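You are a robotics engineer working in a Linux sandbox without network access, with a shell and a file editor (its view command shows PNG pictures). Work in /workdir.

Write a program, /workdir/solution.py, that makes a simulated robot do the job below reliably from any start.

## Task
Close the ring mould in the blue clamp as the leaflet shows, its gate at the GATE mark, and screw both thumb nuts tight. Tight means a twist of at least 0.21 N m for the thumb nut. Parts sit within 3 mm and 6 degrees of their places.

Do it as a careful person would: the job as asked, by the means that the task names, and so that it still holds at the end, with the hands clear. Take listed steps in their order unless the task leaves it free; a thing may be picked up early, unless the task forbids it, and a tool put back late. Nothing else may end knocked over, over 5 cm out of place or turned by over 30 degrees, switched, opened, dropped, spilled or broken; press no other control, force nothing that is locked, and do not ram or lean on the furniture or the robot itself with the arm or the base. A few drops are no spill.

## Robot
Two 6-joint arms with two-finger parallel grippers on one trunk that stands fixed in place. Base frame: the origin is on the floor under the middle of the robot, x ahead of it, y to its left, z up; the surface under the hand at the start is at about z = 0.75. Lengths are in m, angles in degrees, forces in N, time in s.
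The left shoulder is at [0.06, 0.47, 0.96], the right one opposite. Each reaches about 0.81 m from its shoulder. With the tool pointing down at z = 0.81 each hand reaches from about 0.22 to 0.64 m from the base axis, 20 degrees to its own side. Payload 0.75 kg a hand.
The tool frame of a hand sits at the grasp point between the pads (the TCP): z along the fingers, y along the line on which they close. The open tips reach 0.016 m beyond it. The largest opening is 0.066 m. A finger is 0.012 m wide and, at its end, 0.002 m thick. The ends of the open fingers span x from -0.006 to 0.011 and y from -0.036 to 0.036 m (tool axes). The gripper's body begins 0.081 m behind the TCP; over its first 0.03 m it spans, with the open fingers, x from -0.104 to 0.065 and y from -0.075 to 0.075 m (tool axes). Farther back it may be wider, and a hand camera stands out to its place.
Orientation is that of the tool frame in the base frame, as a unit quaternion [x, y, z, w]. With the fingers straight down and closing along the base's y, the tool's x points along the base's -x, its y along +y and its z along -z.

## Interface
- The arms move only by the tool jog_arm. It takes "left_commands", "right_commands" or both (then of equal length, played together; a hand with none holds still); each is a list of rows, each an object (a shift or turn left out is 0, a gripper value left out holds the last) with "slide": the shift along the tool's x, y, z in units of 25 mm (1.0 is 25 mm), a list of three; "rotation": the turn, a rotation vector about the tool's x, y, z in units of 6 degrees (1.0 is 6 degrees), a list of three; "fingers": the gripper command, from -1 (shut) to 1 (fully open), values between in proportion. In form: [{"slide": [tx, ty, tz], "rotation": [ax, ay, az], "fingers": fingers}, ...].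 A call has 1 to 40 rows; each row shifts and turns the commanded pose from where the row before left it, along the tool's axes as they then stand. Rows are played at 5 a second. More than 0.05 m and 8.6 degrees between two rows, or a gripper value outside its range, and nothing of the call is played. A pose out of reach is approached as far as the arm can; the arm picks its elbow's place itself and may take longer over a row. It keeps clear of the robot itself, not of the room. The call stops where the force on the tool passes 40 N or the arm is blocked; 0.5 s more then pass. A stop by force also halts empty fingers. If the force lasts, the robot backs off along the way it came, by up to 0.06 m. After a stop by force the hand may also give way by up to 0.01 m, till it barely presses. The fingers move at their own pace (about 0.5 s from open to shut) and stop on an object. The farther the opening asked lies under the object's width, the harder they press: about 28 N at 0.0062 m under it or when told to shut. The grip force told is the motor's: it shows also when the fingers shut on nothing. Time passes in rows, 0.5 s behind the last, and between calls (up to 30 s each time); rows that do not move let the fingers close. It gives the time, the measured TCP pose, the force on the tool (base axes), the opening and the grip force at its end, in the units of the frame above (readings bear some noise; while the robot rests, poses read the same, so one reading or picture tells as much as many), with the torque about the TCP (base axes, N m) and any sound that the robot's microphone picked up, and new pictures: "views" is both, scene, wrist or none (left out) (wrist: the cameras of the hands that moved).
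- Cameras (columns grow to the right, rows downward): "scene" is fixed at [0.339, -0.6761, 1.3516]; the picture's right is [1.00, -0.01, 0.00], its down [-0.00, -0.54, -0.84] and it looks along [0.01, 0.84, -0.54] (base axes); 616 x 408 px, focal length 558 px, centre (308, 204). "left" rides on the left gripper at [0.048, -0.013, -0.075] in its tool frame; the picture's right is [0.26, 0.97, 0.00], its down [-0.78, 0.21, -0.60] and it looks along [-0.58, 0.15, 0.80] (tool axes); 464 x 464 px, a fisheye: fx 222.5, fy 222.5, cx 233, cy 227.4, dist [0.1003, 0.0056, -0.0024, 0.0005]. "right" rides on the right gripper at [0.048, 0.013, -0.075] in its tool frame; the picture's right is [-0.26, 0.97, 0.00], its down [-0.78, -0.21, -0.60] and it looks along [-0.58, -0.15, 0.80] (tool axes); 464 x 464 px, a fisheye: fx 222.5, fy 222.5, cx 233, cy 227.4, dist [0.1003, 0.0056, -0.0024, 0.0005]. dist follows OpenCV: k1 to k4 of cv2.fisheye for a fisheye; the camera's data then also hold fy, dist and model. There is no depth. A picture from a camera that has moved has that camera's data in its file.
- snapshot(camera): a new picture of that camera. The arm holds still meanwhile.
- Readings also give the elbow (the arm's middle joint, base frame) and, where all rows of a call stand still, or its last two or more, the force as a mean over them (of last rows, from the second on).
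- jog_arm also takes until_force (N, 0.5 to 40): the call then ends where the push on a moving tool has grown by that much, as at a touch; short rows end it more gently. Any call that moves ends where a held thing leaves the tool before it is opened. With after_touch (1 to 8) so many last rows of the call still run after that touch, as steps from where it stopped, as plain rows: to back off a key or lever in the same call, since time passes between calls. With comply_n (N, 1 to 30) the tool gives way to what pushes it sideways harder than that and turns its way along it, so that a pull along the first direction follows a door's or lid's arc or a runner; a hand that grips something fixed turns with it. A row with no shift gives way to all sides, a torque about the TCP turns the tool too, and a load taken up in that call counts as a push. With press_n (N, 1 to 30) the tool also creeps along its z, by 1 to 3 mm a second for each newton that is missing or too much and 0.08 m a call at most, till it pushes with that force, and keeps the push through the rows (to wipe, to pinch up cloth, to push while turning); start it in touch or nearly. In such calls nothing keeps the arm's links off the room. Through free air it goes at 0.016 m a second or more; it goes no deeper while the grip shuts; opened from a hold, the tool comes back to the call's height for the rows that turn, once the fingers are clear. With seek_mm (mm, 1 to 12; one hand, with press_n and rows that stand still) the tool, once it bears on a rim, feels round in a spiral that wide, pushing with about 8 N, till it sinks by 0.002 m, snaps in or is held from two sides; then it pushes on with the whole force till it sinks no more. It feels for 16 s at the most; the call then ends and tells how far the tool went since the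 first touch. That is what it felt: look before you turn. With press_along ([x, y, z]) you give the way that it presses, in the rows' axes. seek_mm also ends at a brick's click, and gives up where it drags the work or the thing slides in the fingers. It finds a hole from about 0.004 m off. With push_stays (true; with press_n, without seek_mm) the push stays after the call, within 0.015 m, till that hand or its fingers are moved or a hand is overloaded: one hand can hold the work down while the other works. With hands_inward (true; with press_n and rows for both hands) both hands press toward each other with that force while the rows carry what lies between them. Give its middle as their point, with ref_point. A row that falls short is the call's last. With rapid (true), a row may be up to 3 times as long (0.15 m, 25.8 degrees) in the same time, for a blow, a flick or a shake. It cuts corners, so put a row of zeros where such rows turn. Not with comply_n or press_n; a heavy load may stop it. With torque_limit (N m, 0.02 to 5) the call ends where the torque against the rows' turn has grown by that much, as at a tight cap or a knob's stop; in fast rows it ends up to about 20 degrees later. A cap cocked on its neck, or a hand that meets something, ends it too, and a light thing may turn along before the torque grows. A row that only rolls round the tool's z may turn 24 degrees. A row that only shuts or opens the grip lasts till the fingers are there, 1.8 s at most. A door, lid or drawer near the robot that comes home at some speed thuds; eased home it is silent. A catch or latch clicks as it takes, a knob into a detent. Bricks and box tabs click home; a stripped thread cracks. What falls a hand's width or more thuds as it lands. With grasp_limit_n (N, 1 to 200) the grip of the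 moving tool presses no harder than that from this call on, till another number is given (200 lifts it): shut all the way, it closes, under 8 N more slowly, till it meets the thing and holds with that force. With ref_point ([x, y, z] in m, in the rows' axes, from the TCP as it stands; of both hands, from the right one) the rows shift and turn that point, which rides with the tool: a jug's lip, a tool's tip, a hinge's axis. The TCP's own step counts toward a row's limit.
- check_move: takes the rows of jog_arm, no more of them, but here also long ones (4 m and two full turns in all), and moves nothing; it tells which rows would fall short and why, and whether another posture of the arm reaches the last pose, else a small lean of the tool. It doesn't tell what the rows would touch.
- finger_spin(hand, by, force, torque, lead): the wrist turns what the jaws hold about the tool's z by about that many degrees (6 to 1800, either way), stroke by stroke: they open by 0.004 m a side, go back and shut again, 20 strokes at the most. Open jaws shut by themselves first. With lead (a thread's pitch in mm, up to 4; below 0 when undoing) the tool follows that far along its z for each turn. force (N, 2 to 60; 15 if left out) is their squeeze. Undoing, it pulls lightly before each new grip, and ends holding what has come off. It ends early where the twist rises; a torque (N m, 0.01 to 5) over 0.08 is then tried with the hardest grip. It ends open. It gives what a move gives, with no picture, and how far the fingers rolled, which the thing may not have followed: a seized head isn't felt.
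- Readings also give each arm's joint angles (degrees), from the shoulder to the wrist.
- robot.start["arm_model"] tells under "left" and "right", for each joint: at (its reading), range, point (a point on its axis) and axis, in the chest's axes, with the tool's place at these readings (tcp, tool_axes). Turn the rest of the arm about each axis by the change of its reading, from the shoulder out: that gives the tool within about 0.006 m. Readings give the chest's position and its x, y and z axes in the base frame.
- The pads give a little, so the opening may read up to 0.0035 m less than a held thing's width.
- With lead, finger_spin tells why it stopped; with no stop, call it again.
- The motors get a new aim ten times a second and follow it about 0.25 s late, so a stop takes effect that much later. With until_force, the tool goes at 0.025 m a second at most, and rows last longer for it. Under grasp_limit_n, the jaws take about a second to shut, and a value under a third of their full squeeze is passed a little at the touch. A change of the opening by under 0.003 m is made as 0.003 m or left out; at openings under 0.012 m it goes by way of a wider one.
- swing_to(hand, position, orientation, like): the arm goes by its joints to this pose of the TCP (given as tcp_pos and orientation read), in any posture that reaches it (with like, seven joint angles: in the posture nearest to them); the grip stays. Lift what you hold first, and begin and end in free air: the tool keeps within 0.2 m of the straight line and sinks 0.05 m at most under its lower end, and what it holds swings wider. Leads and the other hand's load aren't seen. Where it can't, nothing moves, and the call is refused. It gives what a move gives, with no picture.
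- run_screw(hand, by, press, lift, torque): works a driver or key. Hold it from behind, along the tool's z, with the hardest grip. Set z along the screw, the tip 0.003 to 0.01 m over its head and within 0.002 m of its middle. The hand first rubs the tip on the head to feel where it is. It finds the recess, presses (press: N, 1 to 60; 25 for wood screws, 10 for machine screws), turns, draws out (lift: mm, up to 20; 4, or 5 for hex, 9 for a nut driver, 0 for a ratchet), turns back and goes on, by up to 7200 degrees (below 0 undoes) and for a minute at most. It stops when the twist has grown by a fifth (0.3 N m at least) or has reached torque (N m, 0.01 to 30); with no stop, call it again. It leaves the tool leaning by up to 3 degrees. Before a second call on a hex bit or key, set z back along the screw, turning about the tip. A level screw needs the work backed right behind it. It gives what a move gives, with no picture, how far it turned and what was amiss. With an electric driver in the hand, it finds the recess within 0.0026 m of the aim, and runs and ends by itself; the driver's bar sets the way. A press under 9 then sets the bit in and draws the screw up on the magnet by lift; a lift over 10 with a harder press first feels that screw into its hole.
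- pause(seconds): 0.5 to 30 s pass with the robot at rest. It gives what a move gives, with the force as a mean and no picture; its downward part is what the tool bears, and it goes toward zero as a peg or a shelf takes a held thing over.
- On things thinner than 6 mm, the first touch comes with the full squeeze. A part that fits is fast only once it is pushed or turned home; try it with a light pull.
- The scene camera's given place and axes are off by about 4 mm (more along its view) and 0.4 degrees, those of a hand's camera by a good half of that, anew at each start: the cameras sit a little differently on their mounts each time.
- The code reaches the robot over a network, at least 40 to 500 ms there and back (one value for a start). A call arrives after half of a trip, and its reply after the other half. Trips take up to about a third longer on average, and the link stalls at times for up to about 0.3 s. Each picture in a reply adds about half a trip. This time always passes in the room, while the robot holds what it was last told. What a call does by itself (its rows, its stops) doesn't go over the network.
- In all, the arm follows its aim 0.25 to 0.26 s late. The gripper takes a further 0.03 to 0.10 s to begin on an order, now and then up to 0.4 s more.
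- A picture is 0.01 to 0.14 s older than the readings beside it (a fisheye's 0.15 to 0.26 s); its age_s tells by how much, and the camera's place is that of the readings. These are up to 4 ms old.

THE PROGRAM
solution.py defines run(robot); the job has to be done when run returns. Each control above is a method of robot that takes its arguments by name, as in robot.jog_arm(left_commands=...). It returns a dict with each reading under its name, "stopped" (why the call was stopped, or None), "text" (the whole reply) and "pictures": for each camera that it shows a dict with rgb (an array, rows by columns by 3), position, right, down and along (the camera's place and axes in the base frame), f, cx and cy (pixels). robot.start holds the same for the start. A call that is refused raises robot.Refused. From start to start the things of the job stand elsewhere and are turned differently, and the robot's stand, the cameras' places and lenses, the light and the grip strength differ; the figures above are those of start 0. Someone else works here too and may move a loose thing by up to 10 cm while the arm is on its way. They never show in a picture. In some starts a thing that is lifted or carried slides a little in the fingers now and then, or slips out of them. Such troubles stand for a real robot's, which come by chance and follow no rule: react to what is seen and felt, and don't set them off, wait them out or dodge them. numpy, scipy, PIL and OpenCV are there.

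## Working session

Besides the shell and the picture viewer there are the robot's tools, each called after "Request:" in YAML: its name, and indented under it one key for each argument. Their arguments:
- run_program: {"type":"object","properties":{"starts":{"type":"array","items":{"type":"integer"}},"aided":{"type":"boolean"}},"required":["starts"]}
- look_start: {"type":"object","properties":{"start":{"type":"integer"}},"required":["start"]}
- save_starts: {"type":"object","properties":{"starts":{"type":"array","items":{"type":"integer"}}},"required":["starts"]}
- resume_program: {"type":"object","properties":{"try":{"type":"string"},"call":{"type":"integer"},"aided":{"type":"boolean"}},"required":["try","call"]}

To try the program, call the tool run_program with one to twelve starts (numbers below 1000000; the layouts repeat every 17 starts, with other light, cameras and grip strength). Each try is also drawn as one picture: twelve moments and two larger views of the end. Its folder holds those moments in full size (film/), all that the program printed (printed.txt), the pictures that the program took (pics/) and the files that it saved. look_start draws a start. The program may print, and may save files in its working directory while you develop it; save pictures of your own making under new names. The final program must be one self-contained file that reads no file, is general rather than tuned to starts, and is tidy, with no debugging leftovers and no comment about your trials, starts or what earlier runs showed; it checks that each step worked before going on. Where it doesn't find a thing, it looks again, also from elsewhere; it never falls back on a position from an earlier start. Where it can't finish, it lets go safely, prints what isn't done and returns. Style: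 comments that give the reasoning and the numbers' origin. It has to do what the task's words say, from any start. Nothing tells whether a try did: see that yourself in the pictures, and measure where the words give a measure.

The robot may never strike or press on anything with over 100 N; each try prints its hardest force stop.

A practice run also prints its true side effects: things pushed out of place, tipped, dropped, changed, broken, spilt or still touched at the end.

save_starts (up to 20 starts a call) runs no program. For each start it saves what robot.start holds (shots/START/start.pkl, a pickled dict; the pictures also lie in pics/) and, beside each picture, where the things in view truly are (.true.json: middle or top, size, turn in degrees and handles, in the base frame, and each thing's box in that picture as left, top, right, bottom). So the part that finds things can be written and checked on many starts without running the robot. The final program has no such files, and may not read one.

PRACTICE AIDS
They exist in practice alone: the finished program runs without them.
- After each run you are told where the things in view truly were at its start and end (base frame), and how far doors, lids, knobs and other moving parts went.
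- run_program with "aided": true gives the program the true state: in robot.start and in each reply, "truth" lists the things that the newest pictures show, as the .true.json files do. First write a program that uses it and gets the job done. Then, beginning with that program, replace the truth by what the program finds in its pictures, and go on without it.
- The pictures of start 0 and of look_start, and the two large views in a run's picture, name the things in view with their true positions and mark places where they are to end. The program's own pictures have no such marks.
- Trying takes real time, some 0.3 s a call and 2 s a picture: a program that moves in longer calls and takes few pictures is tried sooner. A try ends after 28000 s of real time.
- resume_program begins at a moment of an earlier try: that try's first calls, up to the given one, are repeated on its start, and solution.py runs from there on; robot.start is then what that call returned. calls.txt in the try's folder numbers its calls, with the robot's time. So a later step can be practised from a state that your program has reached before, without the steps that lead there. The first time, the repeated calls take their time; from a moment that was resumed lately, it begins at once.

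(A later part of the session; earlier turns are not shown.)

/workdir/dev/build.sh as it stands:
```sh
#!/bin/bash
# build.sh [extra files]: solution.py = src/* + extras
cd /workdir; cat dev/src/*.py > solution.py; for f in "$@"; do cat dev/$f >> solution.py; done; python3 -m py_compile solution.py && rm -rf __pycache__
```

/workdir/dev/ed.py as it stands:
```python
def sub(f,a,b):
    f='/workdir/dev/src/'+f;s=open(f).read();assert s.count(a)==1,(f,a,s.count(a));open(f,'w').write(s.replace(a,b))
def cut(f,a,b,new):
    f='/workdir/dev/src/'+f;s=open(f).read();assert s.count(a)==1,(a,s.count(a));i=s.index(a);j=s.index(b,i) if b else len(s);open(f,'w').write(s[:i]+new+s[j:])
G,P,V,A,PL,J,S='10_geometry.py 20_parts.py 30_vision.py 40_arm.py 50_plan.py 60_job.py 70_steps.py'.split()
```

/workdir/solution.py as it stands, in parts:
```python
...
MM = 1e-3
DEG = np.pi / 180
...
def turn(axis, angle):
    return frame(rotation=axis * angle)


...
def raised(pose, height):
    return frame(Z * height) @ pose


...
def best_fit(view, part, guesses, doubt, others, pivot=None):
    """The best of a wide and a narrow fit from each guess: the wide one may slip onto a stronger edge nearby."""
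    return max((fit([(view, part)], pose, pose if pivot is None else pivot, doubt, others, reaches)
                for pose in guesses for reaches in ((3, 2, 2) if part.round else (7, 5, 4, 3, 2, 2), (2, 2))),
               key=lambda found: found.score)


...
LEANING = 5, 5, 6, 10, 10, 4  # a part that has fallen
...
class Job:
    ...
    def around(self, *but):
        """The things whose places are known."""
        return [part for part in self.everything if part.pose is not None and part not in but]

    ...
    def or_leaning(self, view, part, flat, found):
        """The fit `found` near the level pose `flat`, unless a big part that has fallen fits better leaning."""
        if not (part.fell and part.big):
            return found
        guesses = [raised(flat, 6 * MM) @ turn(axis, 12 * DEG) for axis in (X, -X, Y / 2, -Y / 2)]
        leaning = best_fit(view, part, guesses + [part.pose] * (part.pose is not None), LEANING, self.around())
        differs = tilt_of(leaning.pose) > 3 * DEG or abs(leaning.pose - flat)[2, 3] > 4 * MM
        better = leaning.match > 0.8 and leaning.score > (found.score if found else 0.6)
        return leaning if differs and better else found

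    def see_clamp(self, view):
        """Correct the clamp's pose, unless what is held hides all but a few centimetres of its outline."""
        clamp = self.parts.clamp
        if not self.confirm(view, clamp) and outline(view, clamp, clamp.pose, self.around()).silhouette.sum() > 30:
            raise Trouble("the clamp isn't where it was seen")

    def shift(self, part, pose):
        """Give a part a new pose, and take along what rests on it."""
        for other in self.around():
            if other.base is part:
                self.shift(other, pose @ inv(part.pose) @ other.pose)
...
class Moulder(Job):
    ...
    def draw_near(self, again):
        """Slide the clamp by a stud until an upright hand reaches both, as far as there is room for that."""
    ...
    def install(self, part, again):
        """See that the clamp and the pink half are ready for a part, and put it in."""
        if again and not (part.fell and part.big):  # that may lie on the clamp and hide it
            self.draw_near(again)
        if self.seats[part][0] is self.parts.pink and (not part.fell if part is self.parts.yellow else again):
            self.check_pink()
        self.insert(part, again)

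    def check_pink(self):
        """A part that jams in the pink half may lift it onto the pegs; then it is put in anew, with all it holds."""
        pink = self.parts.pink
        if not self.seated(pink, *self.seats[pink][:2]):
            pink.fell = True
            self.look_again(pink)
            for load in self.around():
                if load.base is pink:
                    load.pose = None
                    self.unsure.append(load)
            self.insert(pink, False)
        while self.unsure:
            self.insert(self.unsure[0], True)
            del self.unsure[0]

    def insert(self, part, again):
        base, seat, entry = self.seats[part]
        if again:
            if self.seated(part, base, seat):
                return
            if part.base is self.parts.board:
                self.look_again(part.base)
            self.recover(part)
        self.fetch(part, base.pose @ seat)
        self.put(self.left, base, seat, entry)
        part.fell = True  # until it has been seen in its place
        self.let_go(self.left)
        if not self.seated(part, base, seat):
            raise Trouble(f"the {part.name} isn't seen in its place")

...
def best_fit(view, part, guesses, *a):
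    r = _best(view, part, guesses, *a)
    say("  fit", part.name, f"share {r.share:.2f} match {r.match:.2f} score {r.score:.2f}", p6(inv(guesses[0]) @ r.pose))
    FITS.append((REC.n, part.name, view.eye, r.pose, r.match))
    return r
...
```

```bash
cd /workdir; for s in 130 131 132 133 134 135 136 137 138 139 140 141; do echo "== $s"; grep -E "INJECT|PRINT|STOP|Error|cpu" runs/053_start$s/dev.log | sed -E 's/PRINT Trouble: //; s/\] \[[-0-9. ]+\]$/]/' | cut -c1-130 | awk '{k=$0; sub(/^\[[0-9]+\] /,"",k); if(k!=last) printf "%s | ", $0; else printf "* "; last=k}'; echo; done
```

```text
== 130
[99] INJECT drop pink half 40 [([0.498, 0.201, 0.776], 9, 107.0)] | [99] injected drop | [252] INJECT lift [([0.496, 0.204, 0.772], 0)] | [313] INJECT drop yellow half 40 [([0.511, 0.218, 0.799], 0, 144.0)] | [313] injected drop | [388] INJECT drop pressure plate 6 [([0.495, 0.207, 0.83], 0, -68.0)] | [388] injected drop | [643] PRINT done | [643] cpu 118.246476469 | 
== 131
[123] INJECT drop pink half 6 [([0.422, 0.087, 0.775], 8, 14.0)] | [123] injected drop | [333] INJECT lift [([0.424, 0.09, 0.776], 6)] | [345] the brass core isn't where it was seen | [524] INJECT drop yellow half 6 [([0.428, 0.086, 0.799], 0, 19.0)] | [524] injected drop | [632] INJECT drop pressure plate 40 [([0.469, 0.018, 0.761], 17, 16.0)] | [632] injected drop | [1009] PRINT done | [1009] cpu 235.11385441399997 | 
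== 132
[75] INJECT drop pink half 6 [([0.524, 0.214, 0.776], 9, -159.0)] | [75] injected drop | [260] INJECT lift [([0.521, 0.213, 0.776], 9)] | [332] INJECT drop yellow half 6 [([0.524, 0.217, 0.799], 0, -159.0)] | [332] injected drop | [427] INJECT drop pressure plate 6 [([0.511, 0.218, 0.83], 0, 29.0)] | [427] injected drop | [691] PRINT done | [691] cpu 103.18923800499999 | 
== 133
[109] INJECT drop pink half 20 [([0.459, 0.163, 0.777], 6, -180.0)] | [109] injected drop | [287] INJECT lift [([0.468, 0.175, 0.775], 9)] | [365] INJECT drop yellow half 20 [([0.497, 0.168, 0.787], 47, 164.0)] | [365] injected drop | [386] there is no way to take the yellow half as it has to be | * * * * * * [471] cpu 178.72541636900002 | 
== 134
[81] INJECT drop pink half 20 [([0.382, 0.145, 0.777], 6, 99.0)] | [81] injected drop | [224] INJECT lift [([0.394, 0.137, 0.778], 2)] | [266] the brass core isn't where it was seen | [390] INJECT drop yellow half 6 [([0.401, 0.138, 0.799], 0, 96.0)] | [390] injected drop | [463] INJECT drop pressure plate 6 [([0.409, 0.131, 0.817], 50, -88.0)] | [463] injected drop | [498] the fingers aren't closed on the pressure plate | [543] not found: pressure plate | * * * * * [736] cpu 1133.783529458 | 
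== 135
[99] INJECT drop pink half 40 [([0.443, 0.128, 0.776], 9, -63.0)] | [99] injected drop | [300] the brass core isn't where it was seen | [378] INJECT lift [([0.442, 0.129, 0.778], 8)] | [451] INJECT drop yellow half 6 [([0.434, 0.134, 0.799], 0, -59.0)] | [451] injected drop | [552] INJECT drop pressure plate 6 [([0.347, 0.075, 0.754], 0, -62.0)] | [552] injected drop | [850] PRINT done | [850] cpu 161.73803598 | 
== 136
[76] INJECT drop pink half 20 [([0.448, 0.111, 0.776], 7, -145.0)] | [76] injected drop | [299] INJECT lift [([0.44, 0.119, 0.778], 8)] | [373] INJECT drop yellow half 40 [([0.473, 0.147, 0.798], 66, -168.0)] | [373] injected drop | [393] there is no way to take the yellow half as it has to be | [450] not found: yellow half | * * [613] there is no way to take the yellow half as it has to be | * * [655] cpu 1198.592009787 | 
== 137
[99] INJECT drop pink half 40 [([0.42, 0.05, 0.776], 6, 27.0)] | [99] injected drop | [338] INJECT lift [([0.41, 0.058, 0.779], 10)] | [412] the left arm can't go straight to where it is needed | [561] INJECT drop yellow half 20 [([0.396, 0.037, 0.804], 21, 46.0)] | [561] injected drop | [673] INJECT drop pressure plate 20 [([0.465, 0.004, 0.762], 19, 37.0)] | [673] injected drop | [690] there is no way to take the pressure plate as it has to be | [765] STOP jog_arm stopped in row 24 (left hand): the held thing left the tool; the commanded pose is now the measured one False | [765] the pressure plate has left the fingers | [786] the pressure plate isn't where it was seen | [1083] PRINT done | [1083] cpu 297.44025434599996 | 
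== 138
[77] INJECT drop pink half 40 [([0.483, 0.214, 0.777], 7, -134.0)] | [77] injected drop | [222] INJECT lift [([0.485, 0.194, 0.779], 10)] | [310] INJECT drop yellow half 40 [([0.519, 0.189, 0.787], 34, -131.0)] | [310] injected drop | [338] the fingers aren't closed on the yellow half | [385] not found: yellow half | * * * * * [577] cpu 1382.994497811 | 
== 139
[77] INJECT drop pink half 40 [([0.487, 0.18, 0.778], 11, -72.0)] | [77] injected drop | [293] INJECT lift [([0.482, 0.16, 0.772], 0)] | [313] INJECT drop yellow half 40 [([0.502, 0.181, 0.792], 30, -50.0)] | [313] injected drop | [435] INJECT drop pressure plate 6 [([0.467, 0.161, 0.817], 52, 97.0)] | [435] injected drop | [501] not found: pressure plate | * * * * * [812] the pressure plate isn't where it was seen | [812] cpu 1538.2168123440001 | 
== 140
[110] INJECT drop pink half 40 [([0.459, 0.052, 0.777], 7, -167.0)] | [110] injected drop | [285] INJECT lift [([0.442, 0.071, 0.776], 9)] | [441] INJECT drop yellow half 20 [([0.428, 0.051, 0.79], 44, -124.0)] | [441] injected drop | [466] the fingers aren't closed on the yellow half | [517] not found: yellow half | * * * * * [730] cpu 1515.500951764 | 
== 141
[96] INJECT drop pink half 20 [([0.439, 0.126, 0.777], 9, -34.0)] | [96] injected drop | [373] the locating pin doesn't go in | [448] there is no way to take the lying pin as it has to be | [618] INJECT lift [([0.433, 0.125, 0.776], 9)] | [701] INJECT drop yellow half 40 [([0.462, 0.094, 0.788], 90, -38.0)] | [701] injected drop | [755] not found: yellow half | * * * * * * [1015] cpu 1669.1499342020002 | 
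```

```bash
cd /workdir; python3 dev/tries.py 053 2>&1 | grep -vE "^    start" | cut -c1-150; echo; for s in 131 134 135; do echo == $s; grep -B12 -A8 "core isn't where" runs/053_start$s/dev.log | grep -E "take|fit brass|spot|PRINT|INJECT" | cut -c1-150; done; echo == 137; awk -F'[][]' '$2>=338 && $2<=700' runs/053_start137/dev.log | grep -E "take|seated|spot|PRINT|INJECT|=====|sink" | cut -c1-150
```

```text
== pink half 21
  lean 10 [(1, 4)]
  lean 20 [(1, 13), (2, 1)]
  lean 30 [(1, 3)]
  values [(0, 12), (1, 8), (2, 1), (6, 1)]
== locating pin 25
  lean 0 [(1, 11), (2, 1), (12, 1)]
  lean 10 [(1, 12)]
  values [(-2, 8), (-1, 12), (0, 4), (3, 1), (5, 5), (6, 7)]
    tart141 243 0 [6, 6, 6, 5, 6, 5, 6, 5, 6, 5, 5, 3]  Trouble: the locating pin doesn't go in
== brass core 13
  lean 0 [(1, 11)]
  lean 10 [(1, 2)]
  values [(-2, 1), (-1, 1), (0, 7), (1, 1), (3, 2), (4, 1)]
    tart137 374 0 [4]  can't go straight to where it is needed
== yellow half 7
  lean 0 [(1, 2)]
  lean 10 [(1, 4)]
  lean 40 [(1, 1)]
  values [(0, 7)]
== pressure plate 14
  lean 0 [(2, 1)]
  lean 10 [(1, 6), (2, 4)]
  lean 30 [(1, 2)]
  lean 40 [(1, 1)]
  values [(-8, 1), (-6, 1), (-4, 1), (-3, 1), (-2, 1), (-1, 4), (0, 8), (2, 1), (3, 1)]
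    tart134 480 10 [0] gers aren't closed on the pressure plate
    tart137 745 10 [0]  the pressure plate has left the fingers
== spacer 10
  lean 0 [(1, 3)]
  lean 10 [(1, 4)]
  lean 20 [(1, 1)]
  lean 30 [(2, 1), (5, 1)]
  values [(-4, 1), (-3, 3), (-2, 6), (6, 3), (7, 1), (22, 1)]
    tart135 648 30 [7, 6, 6, 6, -2] ok
== thumb nut 10
  lean 0 [(1, 8), (2, 1), (3, 1)]
  values [(-2, 1), (0, 1), (1, 8), (5, 2), (6, 1)]
== lying pin 1
  lean 10 [(1, 1)]
  values [(0, 1)]
    tart141 419 10 [0] ay to take the lying pin as it has to be

== 131
[342]   fit brass core share 1.00 match 0.80 score 0.55 [-0.12 -2.52  0.35 -0.01  0.07 -0.  ]
[342]   fit brass core share 1.00 match 0.80 score 0.55 [ 0.51 -0.38  0.35 -0.01  0.07 -0.  ]
[345]   fit brass core share 1.00 match 0.07 score 0.03 [-0.16 -1.13  0.    0.   -0.    0.01]
[345]   fit brass core share 1.00 match 0.08 score 0.05 [ 1.33 -0.68  0.03  0.    0.    0.  ]
[345] PRINT Trouble: the brass core isn't where it was seen
== 134
[260] take brass core left cost 1.0 lean 0 [-62.56  58.43  60.74   5.93  60.42   0.82]
[266]   fit brass core share 1.00 match 0.00 score 0.00 [0. 0. 0. 0. 0. 0.]
[266]   fit brass core share 0.79 match 0.10 score 0.04 [ 1.6  -1.09  0.03  0.    0.   -0.02]
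[266] PRINT Trouble: the brass core isn't where it was seen
== 135
[294] take brass core left cost 1.0 lean 0 [-58.87  62.09  52.93  -1.36  64.54   1.53]
[300]   fit brass core share 1.00 match 0.15 score 0.05 [-0.53 -0.24 -0.01  0.   -0.    0.  ]
[300]   fit brass core share 1.00 match 0.24 score 0.08 [ 0.34  1.09  0.02 -0.    0.   -0.01]
[300] PRINT Trouble: the brass core isn't where it was seen
== 137
[338] INJECT lift [([0.41, 0.058, 0.779], 10)]
[343] take brass core right cost 1.0 lean 0 [ 52.79  35.73 101.77  -2.21  41.1    5.59]
[371] sink left -0.37
[374] take brass core left cost 1.0 lean 0 [-61.75  63.74  49.74   1.95  68.88   0.58]
[410] sink left 4.12
[412] PRINT Trouble: the left arm can't go straight to where it is needed
[434] sink left 2.15
[448] seated pink half False
[451] take pink half left cost 2.7 lean 31 [-44.93  46.41  87.16 -34.5   23.96  42.35]
[478] sink left 0.58
[483] seated pink half True
[488] seated locating pin True
[493] seated locating pin True
[502] seated brass core False
[506] spot brass core True like 0.90 share 1.00 match 0.95 score 0.68 [323.1  -11.45 749.95   0.01  -0.02   0.  ]
[506] take brass core left cost 1.0 lean 0 [-61.65  64.38  48.46   1.97  69.52   0.88]
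[534] sink left 0.83
[539] seated brass core True
[539] ===== 6 putting in a yellow half t=1193
[540] seated pink half True
[540] take yellow half left cost 0.9 lean 0 [ -57.95   45.56   86.95    1.93   49.83 -148.5 ]
[561] INJECT drop yellow half 20 [([0.396, 0.037, 0.804], 21, 46.0)] [418.36  51.69 750.37  -0.1    0.02  37.35]
[561] PRINT Trouble: injected drop
[574] seated yellow half False
[577] spot yellow half True like 1.10 share 1.00 match 0.99 score 0.76 [398.04  32.25 798.03   3.78  21.68  43.88]
[577] take yellow half left cost 1.7 lean 18 [-45.45  65.89  39.4  -16.65  79.18   5.64]
[609] sink left 0.43
[614] seated yellow half True
[614] ===== 7 drawing the clamp nearer t=1347
[614] ===== 8 putting in a pressure plate t=1347
[619] take pressure plate right cost 3.2 lean 10 [ 33.99  64.99  46.9    6.39  60.64 -55.99]
[629] sink left -2.88
[644] sink left 1.43
[647] take pressure plate left cost 2.0 lean 10 [-65.13  63.3   53.15   6.4   75.02  25.83]
[664] sink left -0.68
[673] INJECT drop pressure plate 20 [([0.465, 0.004, 0.762], 19, 37.0)] [417.93  51.6  750.56  -0.11   0.01  37.28]
[673] PRINT Trouble: injected drop
[684] seated pressure plate False
[686] spot pressure plate True like 0.78 share 0.94 match 0.97 score 0.56 [471.3   -3.27 756.71  26.89   7.26  37.85]
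[690] PRINT Trouble: there is no way to take the pressure plate as it has to be
[697] seated pressure plate False
[700] spot pressure plate True like 1.12 share 1.00 match 0.92 score 0.82 [473.19  -3.14 756.12  20.29   7.24  37.46]
```

```bash
cd /workdir; echo == 141; awk -F'[][]' '$2>=130 && $2<=560' runs/053_start141/dev.log | grep -E "take|seated|spot.*True|PRINT|INJECT|=====|sink|stand_up" | cut -c1-150; for s in 133 134 136 138 139 140; do echo == $s; n=$(grep "INJECT drop" runs/053_start$s/dev.log | tail -1 | awk -F'[][]' '{print $2}'); awk -F'[][]' -v n=$n '$2>=n && $2<=n+50' runs/053_start$s/dev.log | grep -E "take|spot|PRINT|INJECT|fingers|sink" | cut -c1-170 | head -9; done
```

```text
== 141
[134] sink left 0.64
[139] seated pink half True
[139] ===== 3 putting in a locating pin t=317
[144] take locating pin right cost 0.6 lean 0 [59.25 38.93 96.53  0.83 44.78 -1.32]
[170] sink left -0.38
[173] take locating pin left cost 0.5 lean 0 [-60.5   63.12  51.07   2.04  64.87  -1.17]
[203] sink left -1.59
[212] seated locating pin True
[212] ===== 4 putting in a locating pin t=429
[217] take locating pin right cost 0.6 lean 1 [ 56.15  34.39 105.36   0.3   40.01  -3.16]
[240] sink left -0.16
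[243] take locating pin left cost 0.5 lean 0 [-60.34  62.69  51.92   2.04  64.45  -1.04]
[273] sink left 6.21
[282] sink left 6.06
[290] sink left 6.12
[300] sink left 5.33
[309] sink left 6.08
[318] sink left 5.14
[326] sink left 6.04
[334] sink left 5.18
[343] sink left 5.87
[353] sink left 4.68
[360] sink left 4.73
[372] sink left 3.07
[373] PRINT Trouble: the locating pin doesn't go in
[392] sink left -2.64
[399] seated pink half True
[412] seated locating pin False
[415] spot locating pin True like 0.79 share 1.00 match 0.86 score 0.34 [334.17   4.27 750.    -0.     0.   116.3 ]
[419] take lying pin right cost 5.6 lean 10 [ 62.78  70.47  38.9   -7.35  77.06 -51.8 ]
[445] sink left 0.07
[448] PRINT Trouble: there is no way to take the lying pin as it has to be
[457] seated pink half True
[470] seated locating pin False
[474] spot locating pin True like 0.80 share 1.00 match 0.86 score 0.40 [378.46 -42.52 749.98  -0.    -0.01 148.37]
[483] sink left 1.82
[494] sink left 0.68
[497] stand_up lying pin [381.83 -38.49 749.99   0.     0.   150.67]
[497] take locating pin left cost 1.5 lean 10 [-58.69  68.7   40.32   1.69  60.05   0.31]
[528] sink left -0.94
[537] seated locating pin True
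[537] ===== 5 putting in a brass core t=904
[542] take brass core right cost 1.0 lean 0 [ 51.37  30.28 111.51   0.47  38.27   6.99]
== 133
[365] INJECT drop yellow half 20 [([0.497, 0.168, 0.787], 47, 164.0)] [470.97 178.32 750.2   -0.46  -0.04 165.8 ]
[365] PRINT Trouble: injected drop
[369] fingers 46.0 -> 46.0
[380] spot yellow half False like 0.53 share 1.00 match 1.00 score 0.95 [493.44 173.75 783.02  65.62  -8.82 151.99]
[382] spot yellow half True like 0.63 share 1.00 match 1.00 score 0.94 [493.64 173.78 782.86  65.58  -8.96 151.97]
[386] PRINT Trouble: there is no way to take the yellow half as it has to be
[389] fingers 56.0 -> 56.0
[397] spot yellow half True like 0.61 share 1.00 match 0.99 score 0.94 [493.45 173.65 782.98  65.57  -8.88 151.7 ]
[401] PRINT Trouble: there is no way to take the yellow half as it has to be
== 134
[463] INJECT drop pressure plate 6 [([0.409, 0.131, 0.817], 50, -88.0)] [394.   138.46 750.75   0.05  -0.05  92.57]
[463] PRINT Trouble: injected drop
[467] fingers 53.6 -> 53.6
[478] spot pressure plate False like 0.66 share 1.00 match 0.86 score 0.50 [420.44 140.68 783.56  39.97  40.97  86.1 ]
[480] spot pressure plate True like 0.68 share 0.95 match 0.81 score 0.71 [409.64 135.09 801.98  32.78  34.78  87.63]
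[480] take pressure plate left cost 3.4 lean 10 [-49.27  54.94  60.57  12.64  71.86  38.99]
[483] fingers 66.0 -> 66.1
[496] sink left 0.05
[498] fingers 0.0 -> 7.4
== 136
[373] INJECT drop yellow half 40 [([0.473, 0.147, 0.798], 66, -168.0)] [ 438.64  112.75  750.57    0.27    0.   -166.  ]
[373] PRINT Trouble: injected drop
[377] fingers 33.7 -> 33.8
[389] spot yellow half True like 0.77 share 1.00 match 1.00 score 0.67 [481.59 138.43 795.94 -88.02  33.78 145.1 ]
[393] PRINT Trouble: there is no way to take the yellow half as it has to be
[396] fingers 43.8 -> 43.7
[407] spot yellow half -
[409] spot yellow half False like 1.20 share 1.00 match 0.82 score 0.65 [479.6  134.44 775.17  -9.58  13.86 -17.25]
[411] spot yellow half -
== 138
[310] INJECT drop yellow half 40 [([0.519, 0.189, 0.787], 34, -131.0)] [ 481.67  193.9   750.78   -0.14   -0.12 -145.1 ]
[310] PRINT Trouble: injected drop
[314] fingers 34.5 -> 34.6
[326] spot yellow half True like 0.99 share 1.00 match 0.95 score 0.84 [ 515.32  184.92  782.06  -41.64   -8.61 -129.48]
[326] take yellow half left cost 1.2 lean 33 [-18.96  68.41  42.02 -33.3   82.4   31.78]
[329] fingers 60.4 -> 60.0
[338] fingers 0.0 -> 21.3
[338] PRINT Trouble: the fingers aren't closed on the yellow half
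[340] fingers 31.3 -> 31.4
== 139
[435] INJECT drop pressure plate 6 [([0.467, 0.161, 0.817], 52, 97.0)] [487.68 161.92 750.02  -0.23  -0.11 -83.61]
[435] PRINT Trouble: injected drop
[448] spot pressure plate -
[450] spot pressure plate False like 1.11 share 1.00 match 0.86 score 0.73 [479.28 164.87 793.25  -9.66 -14.81  96.33]
[452] spot pressure plate -
[455] spot pressure plate -
[457] spot pressure plate False like 0.80 share 1.00 match 0.85 score 0.66 [466.2  163.18 810.26   0.81  -2.16  95.81]
[460] spot pressure plate -
[463] spot pressure plate -
== 140
[441] INJECT drop yellow half 20 [([0.428, 0.051, 0.79], 44, -124.0)] [ 447.68   78.05  750.08    0.01    0.06 -135.34]
[441] PRINT Trouble: injected drop
[445] fingers 34.5 -> 34.4
[456] spot yellow half True like 0.83 share 1.00 match 1.00 score 0.80 [ 435.75   60.24  784.87   50.58   17.69 -117.85]
[456] take yellow half left cost 2.4 lean 46 [-64.35  71.49  41.61  46.84  78.37 -40.99]
[459] fingers 60.4 -> 60.1
[466] fingers 0.0 -> 29.8
[466] PRINT Trouble: the fingers aren't closed on the yellow half
[468] fingers 39.5 -> 39.6
```

```bash
cd /workdir/dev; cat > /tmp/e4.py <<'E'
from ed import *
cut(S,'''        if again and not (part.fell and part.big):''','''    def check_pink''','''        p = self.parts
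        if again and not (part.fell and part.big):  # such a one may lie on the clamp and hide it
            self.draw_near(again)
        if again and part in (*p.pins, p.core) or part is p.yellow and not part.fell:
            self.check_pink()
        self.insert(part, again)

''')
sub(S,'''    def insert(self, part, again):
''','''    def insert(self, part, again):
        """Fetch a part, put it in its place and see that it is there; it may be already, if tried before."""
''')
sub(S,'''        part.fell = True  # until it has been seen in its place
''','''        part.fell = True  # it may lie anyhow, until it has been seen in its place
''')
sub(J,'''        guesses = [raised(flat, 6 * MM) @ turn(axis, 12 * DEG) for axis in (X, -X, Y / 2, -Y / 2)]
        leaning = best_fit(view, part, guesses + [part.pose] * (part.pose is not None), LEANING, self.around())
''','''        guesses = [raised(flat, 6 * MM) @ turn(axis, 12 * DEG) for axis in (X, -X, Y / 2, -Y / 2)]
        if part.pose is not None:
            guesses.append(part.pose)
        leaning = best_fit(view, part, guesses, LEANING, self.around())
''')
E
PYTHONPATH=. python3 /tmp/e4.py; ./build.sh; cd ..; awk 'length>120' solution.py; python3 -m pyflakes solution.py 2>&1 | head; grep -nE "say\(|pickle|open\(" solution.py; wc -l solution.py; md5sum solution.py; rm -rf dev/src_v2; cp -r dev/src dev/src_v2; cp solution.py dev/solution_v2.py
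```

```text
python3.13: No module named pyflakes
1794 solution.py
fa96d069a7abf9eb958f79103f28559f  solution.py
```

Request:
run_program:
  starts: [142,143,144,145,146,147,148,149,150,151]

```text
start 142: the program ran to its end; ended at 1440 s after 805 calls; force stops 0; side effects: none; picture: runs/054_start142/film.png
truly, at the start (base frame, m): mould clamp middle [0.439, 0.217, 0.788], turned 132.0 degrees; pink mould half middle [0.339, 0.385, 0.758], turned 176.0 degrees; brass core middle [0.308, -0.032, 0.772], turned -108.0 degrees; yellow mould half middle [0.517, 0.371, 0.758], turned 55.0 degrees; pressure plate middle [0.524, -0.059, 0.766], turned -96.0 degrees; locating pin middle [0.33, 0.045, 0.766], turned -108.0 degrees; spacer middle [0.367, 0.022, 0.767], turned -108.0 degrees; locating pin middle [0.317, 0.007, 0.766], turned -108.0 degrees; spacer middle [0.348, -0.035, 0.767], turned -108.0 degrees; thumb nut middle [0.409, 0.008, 0.77], turned -108.0 degrees; thumb nut middle [0.39, -0.049, 0.77], turned -108.0 degrees; fittings board middle [0.36, -0.007, 0.756], turned -108.0 degrees; plate rest middle [0.524, -0.059, 0.756], turned -96.0 degrees; ring case middle [0.355, 0.535, 0.769], turned -94.0 degrees; mould leaflet middle [0.741, 0.163, 0.883], turned -100.0 degrees; ring case middle [0.44, 0.535, 0.769], turned -89.0 degrees
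truly, at the end (base frame, m): mould clamp middle [0.437, 0.217, 0.788], turned 131.0 degrees; pink mould half middle [0.437, 0.217, 0.772], turned 131.0 degrees; yellow mould half middle [0.437, 0.217, 0.788], turned 131.0 degrees; pressure plate middle [0.437, 0.218, 0.8], turned 131.0 degrees; spacer middle [0.473, 0.176, 0.809], turned -161.0 degrees; spacer middle [0.401, 0.258, 0.809], turned 8.0 degrees; thumb nut middle [0.473, 0.176, 0.822], turned -70.0 degrees; thumb nut middle [0.401, 0.259, 0.822], turned -94.0 degrees; ring case middle [0.44, 0.535, 0.769], turned -89.0 degrees; counterweight middle [0.525, -0.481, 0.767], turned -90.0 degrees; pad middle [0.44, 0.575, 0.753], turned -90.0 degrees; counterweight middle [0.525, -0.549, 0.767], turned -90.0 degrees; ring case middle [0.525, 0.535, 0.769], turned -86.0 degrees; weight board middle [0.555, -0.515, 0.765], turned -90.0 degrees; counterweight middle [0.595, -0.549, 0.767], turned -90.0 degrees; stop rod middle [0.655, -0.48, 0.81], turned -90.0 degrees
Trouble: the right arm doesn't get to where it is needed
The mould is closed; the twist at its nuts read 0.45 and 0.36 N m.

start 143: the program ran to its end; ended at 1396 s after 839 calls; force stops 0; side effects: none; picture: runs/054_start143/film.png
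truly, at the start (base frame, m): mould clamp middle [0.436, 0.131, 0.788], turned -16.0 degrees; pink mould half middle [0.484, 0.364, 0.758], turned -40.0 degrees; brass core middle [0.37, -0.097, 0.772], turned -90.0 degrees; yellow mould half middle [0.579, 0.101, 0.758], turned 101.0 degrees; pressure plate middle [0.561, -0.047, 0.766], turned -61.0 degrees; locating pin middle [0.367, -0.017, 0.766], turned -90.0 degrees; spacer middle [0.409, -0.027, 0.767], turned -90.0 degrees; locating pin middle [0.367, -0.057, 0.766], turned -90.0 degrees; spacer middle [0.409, -0.087, 0.767], turned -90.0 degrees; thumb nut middle [0.454, -0.026, 0.77], turned -90.0 degrees; thumb nut middle [0.454, -0.086, 0.77], turned -90.0 degrees; fittings board middle [0.412, -0.057, 0.756], turned -90.0 degrees; plate rest middle [0.561, -0.047, 0.756], turned -61.0 degrees; ring case middle [0.405, 0.485, 0.769], turned -94.0 degrees; ring case middle [0.49, 0.485, 0.769], turned -89.0 degrees; ring case middle [0.575, 0.485, 0.769], turned -86.0 degrees
truly, at the end (base frame, m): mould clamp middle [0.434, 0.136, 0.788], turned -15.0 degrees; pink mould half middle [0.435, 0.136, 0.772], turned -16.0 degrees; yellow mould half middle [0.435, 0.136, 0.788], turned -16.0 degrees; pressure plate middle [0.434, 0.136, 0.8], turned -15.0 degrees; spacer middle [0.487, 0.121, 0.809], turned -50.0 degrees; thumb nut middle [0.381, 0.151, 0.822], turned -58.0 degrees; thumb nut middle [0.487, 0.122, 0.822], turned -77.0 degrees; ring case middle [0.405, 0.485, 0.769], turned -94.0 degrees; ring case middle [0.49, 0.485, 0.769], turned -89.0 degrees; pad middle [0.49, 0.525, 0.753], turned -90.0 degrees; ring case middle [0.49, 0.565, 0.769], turned -85.0 degrees; ring case middle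 [0.575, 0.485, 0.769], turned -86.0 degrees; fittings board middle [0.412, -0.057, 0.756], turned -90.0 degrees; counterweight middle [0.575, -0.531, 0.767], turned -90.0 degrees; ring case middle [0.575, 0.565, 0.769], turned -93.0 degrees; counterweight middle [0.575, -0.599, 0.767], turned -90.0 degrees
Trouble: the spacer isn't where it was seen
The mould is closed; the twist at its nuts read 0.47 and 0.43 N m.

start 144: the program ran to its end; ended at 2212 s after 1270 calls; force stops 0; side effects: none; picture: runs/054_start144/film.png
truly, at the start (base frame, m): mould clamp middle [0.412, 0.041, 0.788], turned -90.0 degrees; pink mould half middle [0.31, 0.223, 0.758], turned -72.0 degrees; brass core middle [0.355, -0.2, 0.772], turned -58.0 degrees; yellow mould half middle [0.474, 0.208, 0.758], turned 23.0 degrees; pressure plate middle [0.529, -0.152, 0.766], turned -112.0 degrees; locating pin middle [0.31, -0.134, 0.766], turned -58.0 degrees; spacer middle [0.351, -0.12, 0.767], turned -58.0 degrees; locating pin middle [0.331, -0.168, 0.766], turned -58.0 degrees; spacer middle [0.383, -0.171, 0.767], turned -58.0 degrees; thumb nut middle [0.389, -0.097, 0.77], turned -58.0 degrees; thumb nut middle [0.421, -0.148, 0.77], turned -58.0 degrees; fittings board middle [0.369, -0.144, 0.756], turned -58.0 degrees; plate rest middle [0.529, -0.152, 0.756], turned -112.0 degrees; mould leaflet middle [0.746, 0.106, 0.883], turned -85.0 degrees; counterweight middle [0.525, -0.581, 0.767], turned -90.0 degrees
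truly, at the end (base frame, m): mould clamp middle [0.395, 0.071, 0.788], turned -104.0 degrees; pink mould half middle [0.396, 0.071, 0.772], turned -104.0 degrees; yellow mould half middle [0.396, 0.07, 0.788], turned -104.0 degrees; pressure plate middle [0.396, 0.071, 0.8], turned -104.0 degrees; spacer middle [0.382, 0.018, 0.809], turned 10.0 degrees; thumb nut middle [0.408, 0.124, 0.822], turned -11.0 degrees; thumb nut middle [0.382, 0.018, 0.822], turned -6.0 degrees; ring case middle [0.355, 0.435, 0.769], turned -94.0 degrees; ring case middle [0.44, 0.435, 0.769], turned -89.0 degrees; ring case middle [0.355, 0.515, 0.769], turned -87.0 degrees; pad middle [0.44, 0.475, 0.753], turned -90.0 degrees; ring case middle [0.44, 0.515, 0.769], turned -85.0 degrees; fittings board middle [0.369, -0.144, 0.756], turned -58.0 degrees; ring case middle [0.525, 0.435, 0.769], turned -86.0 degrees; ring case middle [0.525, 0.515, 0.769], turned -93.0 degrees; plate rest middle [0.529, -0.152, 0.756], turned -112.0 degrees
Trouble: the locating pin doesn't go in
The mould is closed; the twist at its nuts read 0.42 and 0.38 N m.

start 145: the program ran to its end; ended at 1949 s after 1073 calls; force stops 0; side effects: none; picture: runs/054_start145/film.png
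truly, at the start (base frame, m): mould clamp middle [0.52, 0.051, 0.788], turned -171.0 degrees; pink mould half middle [0.32, 0.03, 0.758], turned 166.0 degrees; brass core middle [0.415, -0.202, 0.772], turned -64.0 degrees; yellow mould half middle [0.362, 0.186, 0.758], turned -82.0 degrees; pressure plate middle [0.581, -0.175, 0.766], turned -81.0 degrees; locating pin middle [0.378, -0.131, 0.766], turned -64.0 degrees; spacer middle [0.42, -0.122, 0.767], turned -64.0 degrees; locating pin middle [0.395, -0.167, 0.766], turned -64.0 degrees; spacer middle [0.446, -0.176, 0.767], turned -64.0 degrees; thumb nut middle [0.46, -0.103, 0.77], turned -64.0 degrees; thumb nut middle [0.486, -0.157, 0.77], turned -64.0 degrees; fittings board middle [0.435, -0.148, 0.756], turned -64.0 degrees; plate rest middle [0.581, -0.175, 0.756], turned -81.0 degrees; ring case middle [0.405, 0.435, 0.769], turned -94.0 degrees
truly, at the end (base frame, m): mould clamp middle [0.428, 0.113, 0.788], turned -174.0 degrees; pink mould half middle [0.428, 0.112, 0.772], turned -174.0 degrees; yellow mould half middle [0.429, 0.112, 0.788], turned -174.0 degrees; pressure plate middle [0.429, 0.112, 0.8], turned -174.0 degrees; spacer middle [0.483, 0.118, 0.809], turned -28.0 degrees; thumb nut middle [0.374, 0.107, 0.822], turned -55.0 degrees; thumb nut middle [0.483, 0.118, 0.822], turned -105.0 degrees; ring case middle [0.405, 0.435, 0.769], turned -94.0 degrees; ring case middle [0.405, 0.515, 0.769], turned -87.0 degrees; ring case middle [0.49, 0.435, 0.769], turned -89.0 degrees; pad middle [0.49, 0.475, 0.753], turned -90.0 degrees; ring case middle [0.49, 0.515, 0.769], turned -85.0 degrees; fittings board middle [0.435, -0.148, 0.756], turned -64.0 degrees; ring case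 middle [0.575, 0.435, 0.769], turned -86.0 degrees; ring case middle [0.575, 0.515, 0.769], turned -93.0 degrees; plate rest middle [0.581, -0.175, 0.756], turned -81.0 degrees
Trouble: the pink half isn't where it was seen
The mould is closed; the twist at its nuts read 0.37 and 0.49 N m.

start 146: the program ran to its end; ended at 1817 s after 1017 calls; force stops 0; side effects: none; picture: runs/054_start146/film.png
truly, at the start (base frame, m): mould clamp middle [0.458, 0.099, 0.788], turned -108.0 degrees; pink mould half middle [0.456, 0.261, 0.758], turned -128.0 degrees; brass core middle [0.441, -0.161, 0.772], turned -102.0 degrees; yellow mould half middle [0.624, 0.118, 0.758], turned -98.0 degrees; pressure plate middle [0.627, -0.076, 0.766], turned -78.0 degrees; locating pin middle [0.454, -0.082, 0.766], turned -102.0 degrees; spacer middle [0.493, -0.1, 0.767], turned -102.0 degrees; locating pin middle [0.446, -0.121, 0.766], turned -102.0 degrees; spacer middle [0.481, -0.159, 0.767], turned -102.0 degrees; thumb nut middle [0.538, -0.109, 0.77], turned -102.0 degrees; thumb nut middle [0.526, -0.168, 0.77], turned -102.0 degrees; fittings board middle [0.49, -0.13, 0.756], turned -102.0 degrees; plate rest middle [0.627, -0.076, 0.756], turned -78.0 degrees
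truly, at the end (base frame, m): mould clamp middle [0.45, 0.103, 0.788], turned -110.0 degrees; pink mould half middle [0.45, 0.103, 0.772], turned -110.0 degrees; yellow mould half middle [0.45, 0.103, 0.788], turned -110.0 degrees; pressure plate middle [0.449, 0.104, 0.8], turned 70.0 degrees; spacer middle [0.468, 0.155, 0.809], turned -1.0 degrees; thumb nut middle [0.469, 0.155, 0.822], turned -47.0 degrees; thumb nut middle [0.431, 0.051, 0.822], turned -13.0 degrees; fittings board middle [0.49, -0.13, 0.756], turned -102.0 degrees; pad middle [0.54, 0.525, 0.753], turned -90.0 degrees; ring case middle [0.625, 0.485, 0.769], turned -86.0 degrees; counterweight middle [0.625, -0.531, 0.767], turned -90.0 degrees; counterweight middle [0.625, -0.599, 0.767], turned -90.0 degrees
Trouble: the pink half isn't where it was seen
The mould is closed; the twist at its nuts read 0.39 and 0.40 N m.

start 147: the program ran to its end; ended at 1642 s after 942 calls; force stops 0; side effects: none; picture: runs/054_start147/film.png
truly, at the start (base frame, m): mould clamp middle [0.535, 0.164, 0.788], turned 125.0 degrees; pink mould half middle [0.345, 0.163, 0.758], turned -28.0 degrees; brass core middle [0.34, -0.068, 0.772], turned -89.0 degrees; yellow mould half middle [0.401, 0.363, 0.758], turned 39.0 degrees; pressure plate middle [0.573, -0.049, 0.766], turned -57.0 degrees; locating pin middle [0.335, 0.011, 0.766], turned -89.0 degrees; spacer middle [0.378, 0.002, 0.767], turned -89.0 degrees; locating pin middle [0.336, -0.029, 0.766], turned -89.0 degrees; spacer middle [0.379, -0.058, 0.767], turned -89.0 degrees; thumb nut middle [0.423, 0.003, 0.77], turned -89.0 degrees; thumb nut middle [0.424, -0.057, 0.77], turned -89.0 degrees; fittings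 board middle [0.381, -0.028, 0.756], turned -89.0 degrees; plate rest middle [0.573, -0.049, 0.756], turned -57.0 degrees
truly, at the end (base frame, m): mould clamp middle [0.49, 0.204, 0.788], turned 111.0 degrees; pink mould half middle [0.491, 0.203, 0.772], turned 111.0 degrees; yellow mould half middle [0.491, 0.203, 0.788], turned 112.0 degrees; pressure plate middle [0.491, 0.203, 0.8], turned -69.0 degrees; spacer middle [0.511, 0.152, 0.809], turned -64.0 degrees; spacer middle [0.471, 0.254, 0.809], turned 93.0 degrees; thumb nut middle [0.51, 0.152, 0.822], turned 152.0 degrees; thumb nut middle [0.471, 0.255, 0.822], turned -61.0 degrees; counterweight middle [0.575, -0.481, 0.767], turned -90.0 degrees; pad middle [0.49, 0.575, 0.753], turned -90.0 degrees; ring case middle [0.575, 0.535, 0.769], turned -86.0 degrees; counterweight middle [0.575, -0.549, 0.767], turned -90.0 degrees; fittings board middle [0.381, -0.027, 0.756], turned -89.0 degrees; weight board middle [0.605, -0.515, 0.765], turned -90.0 degrees; counterweight middle [0.645, -0.549, 0.767], turned -90.0 degrees; stop rod middle [0.705, -0.48, 0.81], turned -90.0 degrees
Trouble: the brass core doesn't go in
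The mould is closed; the twist at its nuts read 0.43 and 0.45 N m.

start 148: the program ran to its end; ended at 2007 s after 1052 calls; force stops 0; side effects: none; picture: runs/054_start148/film.png
truly, at the start (base frame, m): mould clamp middle [0.509, 0.056, 0.788], turned 42.0 degrees; pink mould half middle [0.523, 0.221, 0.758], turned -122.0 degrees; brass core middle [0.366, -0.183, 0.772], turned -93.0 degrees; yellow mould half middle [0.401, 0.251, 0.758], turned 87.0 degrees; pressure plate middle [0.544, -0.139, 0.766], turned -95.0 degrees; locating pin middle [0.368, -0.103, 0.766], turned -93.0 degrees; spacer middle [0.409, -0.116, 0.767], turned -93.0 degrees; locating pin middle [0.365, -0.143, 0.766], turned -93.0 degrees; spacer middle [0.406, -0.176, 0.767], turned -93.0 degrees; thumb nut middle [0.454, -0.118, 0.77], turned -93.0 degrees; thumb nut middle [0.451, -0.178, 0.77], turned -93.0 degrees; fittings board middle [0.41, -0.146, 0.756], turned -93.0 degrees; plate rest middle [0.544, -0.139, 0.756], turned -95.0 degrees; counterweight middle [0.525, -0.581, 0.767], turned -90.0 degrees; mould leaflet middle [0.733, 0.157, 0.883], turned -96.0 degrees; stop rod middle [0.655, -0.58, 0.81], turned -90.0 degrees
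truly, at the end (base frame, m): mould clamp middle [0.422, 0.098, 0.788], turned 17.0 degrees; pink mould half middle [0.422, 0.098, 0.772], turned 17.0 degrees; yellow mould half middle [0.422, 0.098, 0.788], turned 17.0 degrees; pressure plate middle [0.421, 0.098, 0.8], turned 17.0 degrees; spacer middle [0.474, 0.113, 0.809], turned -18.0 degrees; thumb nut middle [0.475, 0.114, 0.822], turned -44.0 degrees; thumb nut middle [0.369, 0.082, 0.822], turned -95.0 degrees; pad middle [0.44, 0.475, 0.753], turned -90.0 degrees; fittings board middle [0.41, -0.146, 0.756], turned -93.0 degrees; counterweight middle [0.525, -0.581, 0.767], turned -90.0 degrees; plate rest middle [0.544, -0.139, 0.756], turned -95.0 degrees; counterweight middle [0.525, -0.649, 0.767], turned -90.0 degrees; weight board middle [0.555, -0.615, 0.765], turned -90.0 degrees; stop rod middle [0.655, -0.58, 0.81], turned -90.0 degrees
Trouble: the thumb nut has left the fingers
The mould is closed; the twist at its nuts read 0.47 and 0.38 N m.

start 149: the program ran to its end; ended at 1345 s after 858 calls; force stops 0; side effects: none; picture: runs/054_start149/film.png
truly, at the start (base frame, m): mould clamp middle [0.523, 0.213, 0.788], turned -164.0 degrees; pink mould half middle [0.365, 0.198, 0.758], turned 115.0 degrees; brass core middle [0.347, -0.023, 0.772], turned -115.0 degrees; yellow mould half middle [0.556, 0.348, 0.758], turned 107.0 degrees; pressure plate middle [0.547, 0.054, 0.766], turned -91.0 degrees; locating pin middle [0.377, 0.051, 0.766], turned -115.0 degrees; spacer middle [0.411, 0.025, 0.767], turned -115.0 degrees; locating pin middle [0.361, 0.015, 0.766], turned -115.0 degrees; spacer middle [0.386, -0.03, 0.767], turned -115.0 degrees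; thumb nut middle [0.452, 0.006, 0.77], turned -115.0 degrees; thumb nut middle [0.427, -0.048, 0.77], turned -115.0 degrees; fittings board middle [0.402, -0.004, 0.756], turned -115.0 degrees; plate rest middle [0.547, 0.054, 0.756], turned -91.0 degrees; ring case middle [0.405, 0.535, 0.769], turned -94.0 degrees; ring case middle [0.49, 0.535, 0.769], turned -89.0 degrees; pad middle [0.49, 0.575, 0.753], turned -90.0 degrees
truly, at the end (base frame, m): mould clamp middle [0.513, 0.222, 0.788], turned -156.0 degrees; pink mould half middle [0.513, 0.221, 0.772], turned -156.0 degrees; yellow mould half middle [0.513, 0.221, 0.788], turned -157.0 degrees; pressure plate middle [0.513, 0.222, 0.8], turned 24.0 degrees; spacer middle [0.562, 0.244, 0.809], turned -78.0 degrees; spacer middle [0.463, 0.2, 0.809], turned -122.0 degrees; thumb nut middle [0.462, 0.199, 0.822], turned -115.0 degrees; thumb nut middle [0.563, 0.244, 0.822], turned -85.0 degrees; ring case middle [0.405, 0.535, 0.769], turned -94.0 degrees; ring case middle [0.49, 0.535, 0.769], turned -89.0 degrees; ring case middle [0.405, 0.615, 0.769], turned -87.0 degrees; counterweight middle [0.575, -0.481, 0.767], turned -90.0 degrees; pad middle [0.49, 0.575, 0.753], turned -90.0 degrees; ring case middle [0.49, 0.615, 0.769], turned -85.0 degrees; counterweight middle [0.575, -0.549, 0.767], turned -90.0 degrees; ring case middle [0.575, 0.535, 0.769], turned -86.0 degrees
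Trouble: the pink half isn't where it was seen
Trouble: the pink half isn't seen in its place
The mould is closed; the twist at its nuts read 0.37 and 0.37 N m.

start 150: the program ran to its end; ended at 1226 s after 817 calls; force stops 0; side effects: none; picture: runs/054_start150/film.png
truly, at the start (base frame, m): mould clamp middle [0.495, 0.152, 0.788], turned 156.0 degrees; pink mould half middle [0.314, 0.172, 0.758], turned 142.0 degrees; brass core middle [0.323, -0.073, 0.772], turned -79.0 degrees; yellow mould half middle [0.522, 0.304, 0.758], turned 156.0 degrees; pressure plate middle [0.526, -0.02, 0.766], turned -86.0 degrees; locating pin middle [0.306, 0.005, 0.766], turned -79.0 degrees; spacer middle [0.349, 0.003, 0.767], turned -79.0 degrees; locating pin middle [0.313, -0.035, 0.766], turned -79.0 degrees; spacer middle [0.36, -0.056, 0.767], turned -79.0 degrees; thumb nut middle [0.393, 0.011, 0.77], turned -79.0 degrees; thumb nut middle [0.404, -0.048, 0.77], turned -79.0 degrees; fittings board middle [0.357, -0.026, 0.756], turned -79.0 degrees; plate rest middle [0.526, -0.02, 0.756], turned -86.0 degrees; mould leaflet middle [0.748, 0.166, 0.883], turned -102.0 degrees; ring case middle [0.355, 0.535, 0.769], turned -94.0 degrees; ring case middle [0.44, 0.535, 0.769], turned -89.0 degrees
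truly, at the end (base frame, m): mould clamp middle [0.467, 0.175, 0.788], turned 162.0 degrees; pink mould half middle [0.467, 0.175, 0.772], turned 163.0 degrees; yellow mould half middle [0.467, 0.176, 0.788], turned 163.0 degrees; pressure plate middle [0.467, 0.175, 0.8], turned -18.0 degrees; spacer middle [0.519, 0.159, 0.809], turned -113.0 degrees; spacer middle [0.415, 0.192, 0.809], turned 113.0 degrees; thumb nut middle [0.52, 0.159, 0.822], turned -76.0 degrees; thumb nut middle [0.415, 0.192, 0.822], turned -74.0 degrees; counterweight middle [0.525, -0.481, 0.767], turned -90.0 degrees; pad middle [0.44, 0.575, 0.753], turned -90.0 degrees; counterweight middle [0.525, -0.549, 0.767], turned -90.0 degrees; weight board middle [0.555, -0.515, 0.765], turned -90.0 degrees; fittings board middle [0.357, -0.026, 0.756], turned -79.0 degrees; counterweight middle [0.595, -0.549, 0.767], turned -90.0 degrees; stop rod middle [0.655, -0.48, 0.81], turned -90.0 degrees
The mould is closed; the twist at its nuts read 0.45 and 0.54 N m.

start 151: the program ran to its end; ended at 1335 s after 786 calls; force stops 0; side effects: none; picture: runs/054_start151/film.png
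truly, at the start (base frame, m): mould clamp middle [0.393, 0.138, 0.788], turned 92.0 degrees; pink mould half middle [0.278, 0.189, 0.758], turned 166.0 degrees; brass core middle [0.349, -0.12, 0.772], turned -58.0 degrees; yellow mould half middle [0.501, 0.284, 0.758], turned -108.0 degrees; pressure plate middle [0.53, 0.024, 0.766], turned -110.0 degrees; locating pin middle [0.305, -0.054, 0.766], turned -58.0 degrees; spacer middle [0.346, -0.04, 0.767], turned -58.0 degrees; locating pin middle [0.326, -0.088, 0.766], turned -58.0 degrees; spacer middle [0.377, -0.091, 0.767], turned -58.0 degrees; thumb nut middle [0.384, -0.016, 0.77], turned -58.0 degrees; thumb nut middle [0.416, -0.067, 0.77], turned -58.0 degrees; fittings board middle [0.364, -0.064, 0.756], turned -58.0 degrees; plate rest middle [0.53, 0.024, 0.756], turned -110.0 degrees; mould leaflet middle [0.709, 0.238, 0.883], turned -85.0 degrees
truly, at the end (base frame, m): mould clamp middle [0.387, 0.14, 0.788], turned 89.0 degrees; pink mould half middle [0.387, 0.14, 0.772], turned 89.0 degrees; yellow mould half middle [0.388, 0.14, 0.788], turned 90.0 degrees; pressure plate middle [0.387, 0.141, 0.8], turned -91.0 degrees; thumb nut middle [0.387, 0.195, 0.822], turned 176.0 degrees; thumb nut middle [0.386, 0.085, 0.822], turned -100.0 degrees; ring case middle [0.355, 0.535, 0.769], turned -94.0 degrees; ring case middle [0.44, 0.535, 0.769], turned -89.0 degrees; counterweight middle [0.525, -0.481, 0.767], turned -90.0 degrees; ring case middle [0.355, 0.615, 0.769], turned -87.0 degrees; pad middle [0.44, 0.575, 0.753], turned -90.0 degrees; ring case middle [0.525, 0.535, 0.769], turned -86.0 degrees; ring case middle [0.44, 0.615, 0.769], turned -85.0 degrees; fittings board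 middle [0.364, -0.064, 0.756], turned -58.0 degrees; counterweight middle [0.525, -0.549, 0.767], turned -90.0 degrees; weight board middle [0.555, -0.515, 0.765], turned -90.0 degrees
The mould is closed; the twist at its nuts read 0.55 and 0.43 N m.
```

```bash
cd /workdir; ls runs/054_start151 runs/054_start151/film; ls runs/054_start151/pics | wc -l; cat > /tmp/m.py <<'E'
import glob,cv2,numpy as np,os
rows=[]
for s in range(142,152):
    fs=sorted((int(os.path.basename(f).split('_')[0]),f) for f in glob.glob(f'/workdir/runs/054_start{s}/pics/*left.png'))
    # last picture that shows a large pink face = open half just before it is covered
    last=None
    for n,f in fs:
        im=cv2.imread(f).astype(float); b,g,r=np.moveaxis(im,2,0); t=im.sum(2)+1
        pink=((r-g)/t>0.08)&((b-g)/t>-0.02); yel=((g-b)/t>0.16)
        if pink.sum()>3500 and yel.sum()<2500: last=(n,f,pink)
    ims=[]
    n,f,pink=last; ys,xs=np.nonzero(pink); cx,cy=int(np.median(xs)),int(np.median(ys))
    im=cv2.copyMakeBorder(cv2.imread(f),150,150,150,150,0)[cy+30:cy+270,cx+30:cx+270]; im=cv2.resize(im,(300,300)); cv2.putText(im,f'{s} #{n}',(3,16),0,.6,(0,255,255),2); ims.append(im)
    n,f=fs[-1]; im=cv2.resize(cv2.imread(f)[40:340,80:380],(300,300)); cv2.putText(im,f'{s} #{n}',(3,16),0,.6,(0,255,255),2); ims.append(im)
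    rows.append(np.vstack(ims))
cv2.imwrite('/tmp/v.png',np.vstack([np.hstack(rows[:5]),np.hstack(rows[5:])]))
E
python3 /tmp/m.py
```

```text
runs/054_start151:
calls.txt
film
film.png
pics
printed.txt
solution.py

runs/054_start151/film:
00_0s.png
01_36s.png
02_92s.png
03_141s.png
04_213s.png
05_296s.png
06_480s.png
07_657s.png
08_811s.png
09_954s.png
10_1176s.png
11_1335s.png
240Traceback (most recent call last):
  File "/tmp/m.py", line 12, in <module>
    n,f,pink=last; ys,xs=np.nonzero(pink); cx,cy=int(np.median(xs)),int(np.median(ys))
    ^^^^^^^^
TypeError: cannot unpack non-iterable NoneType object
```

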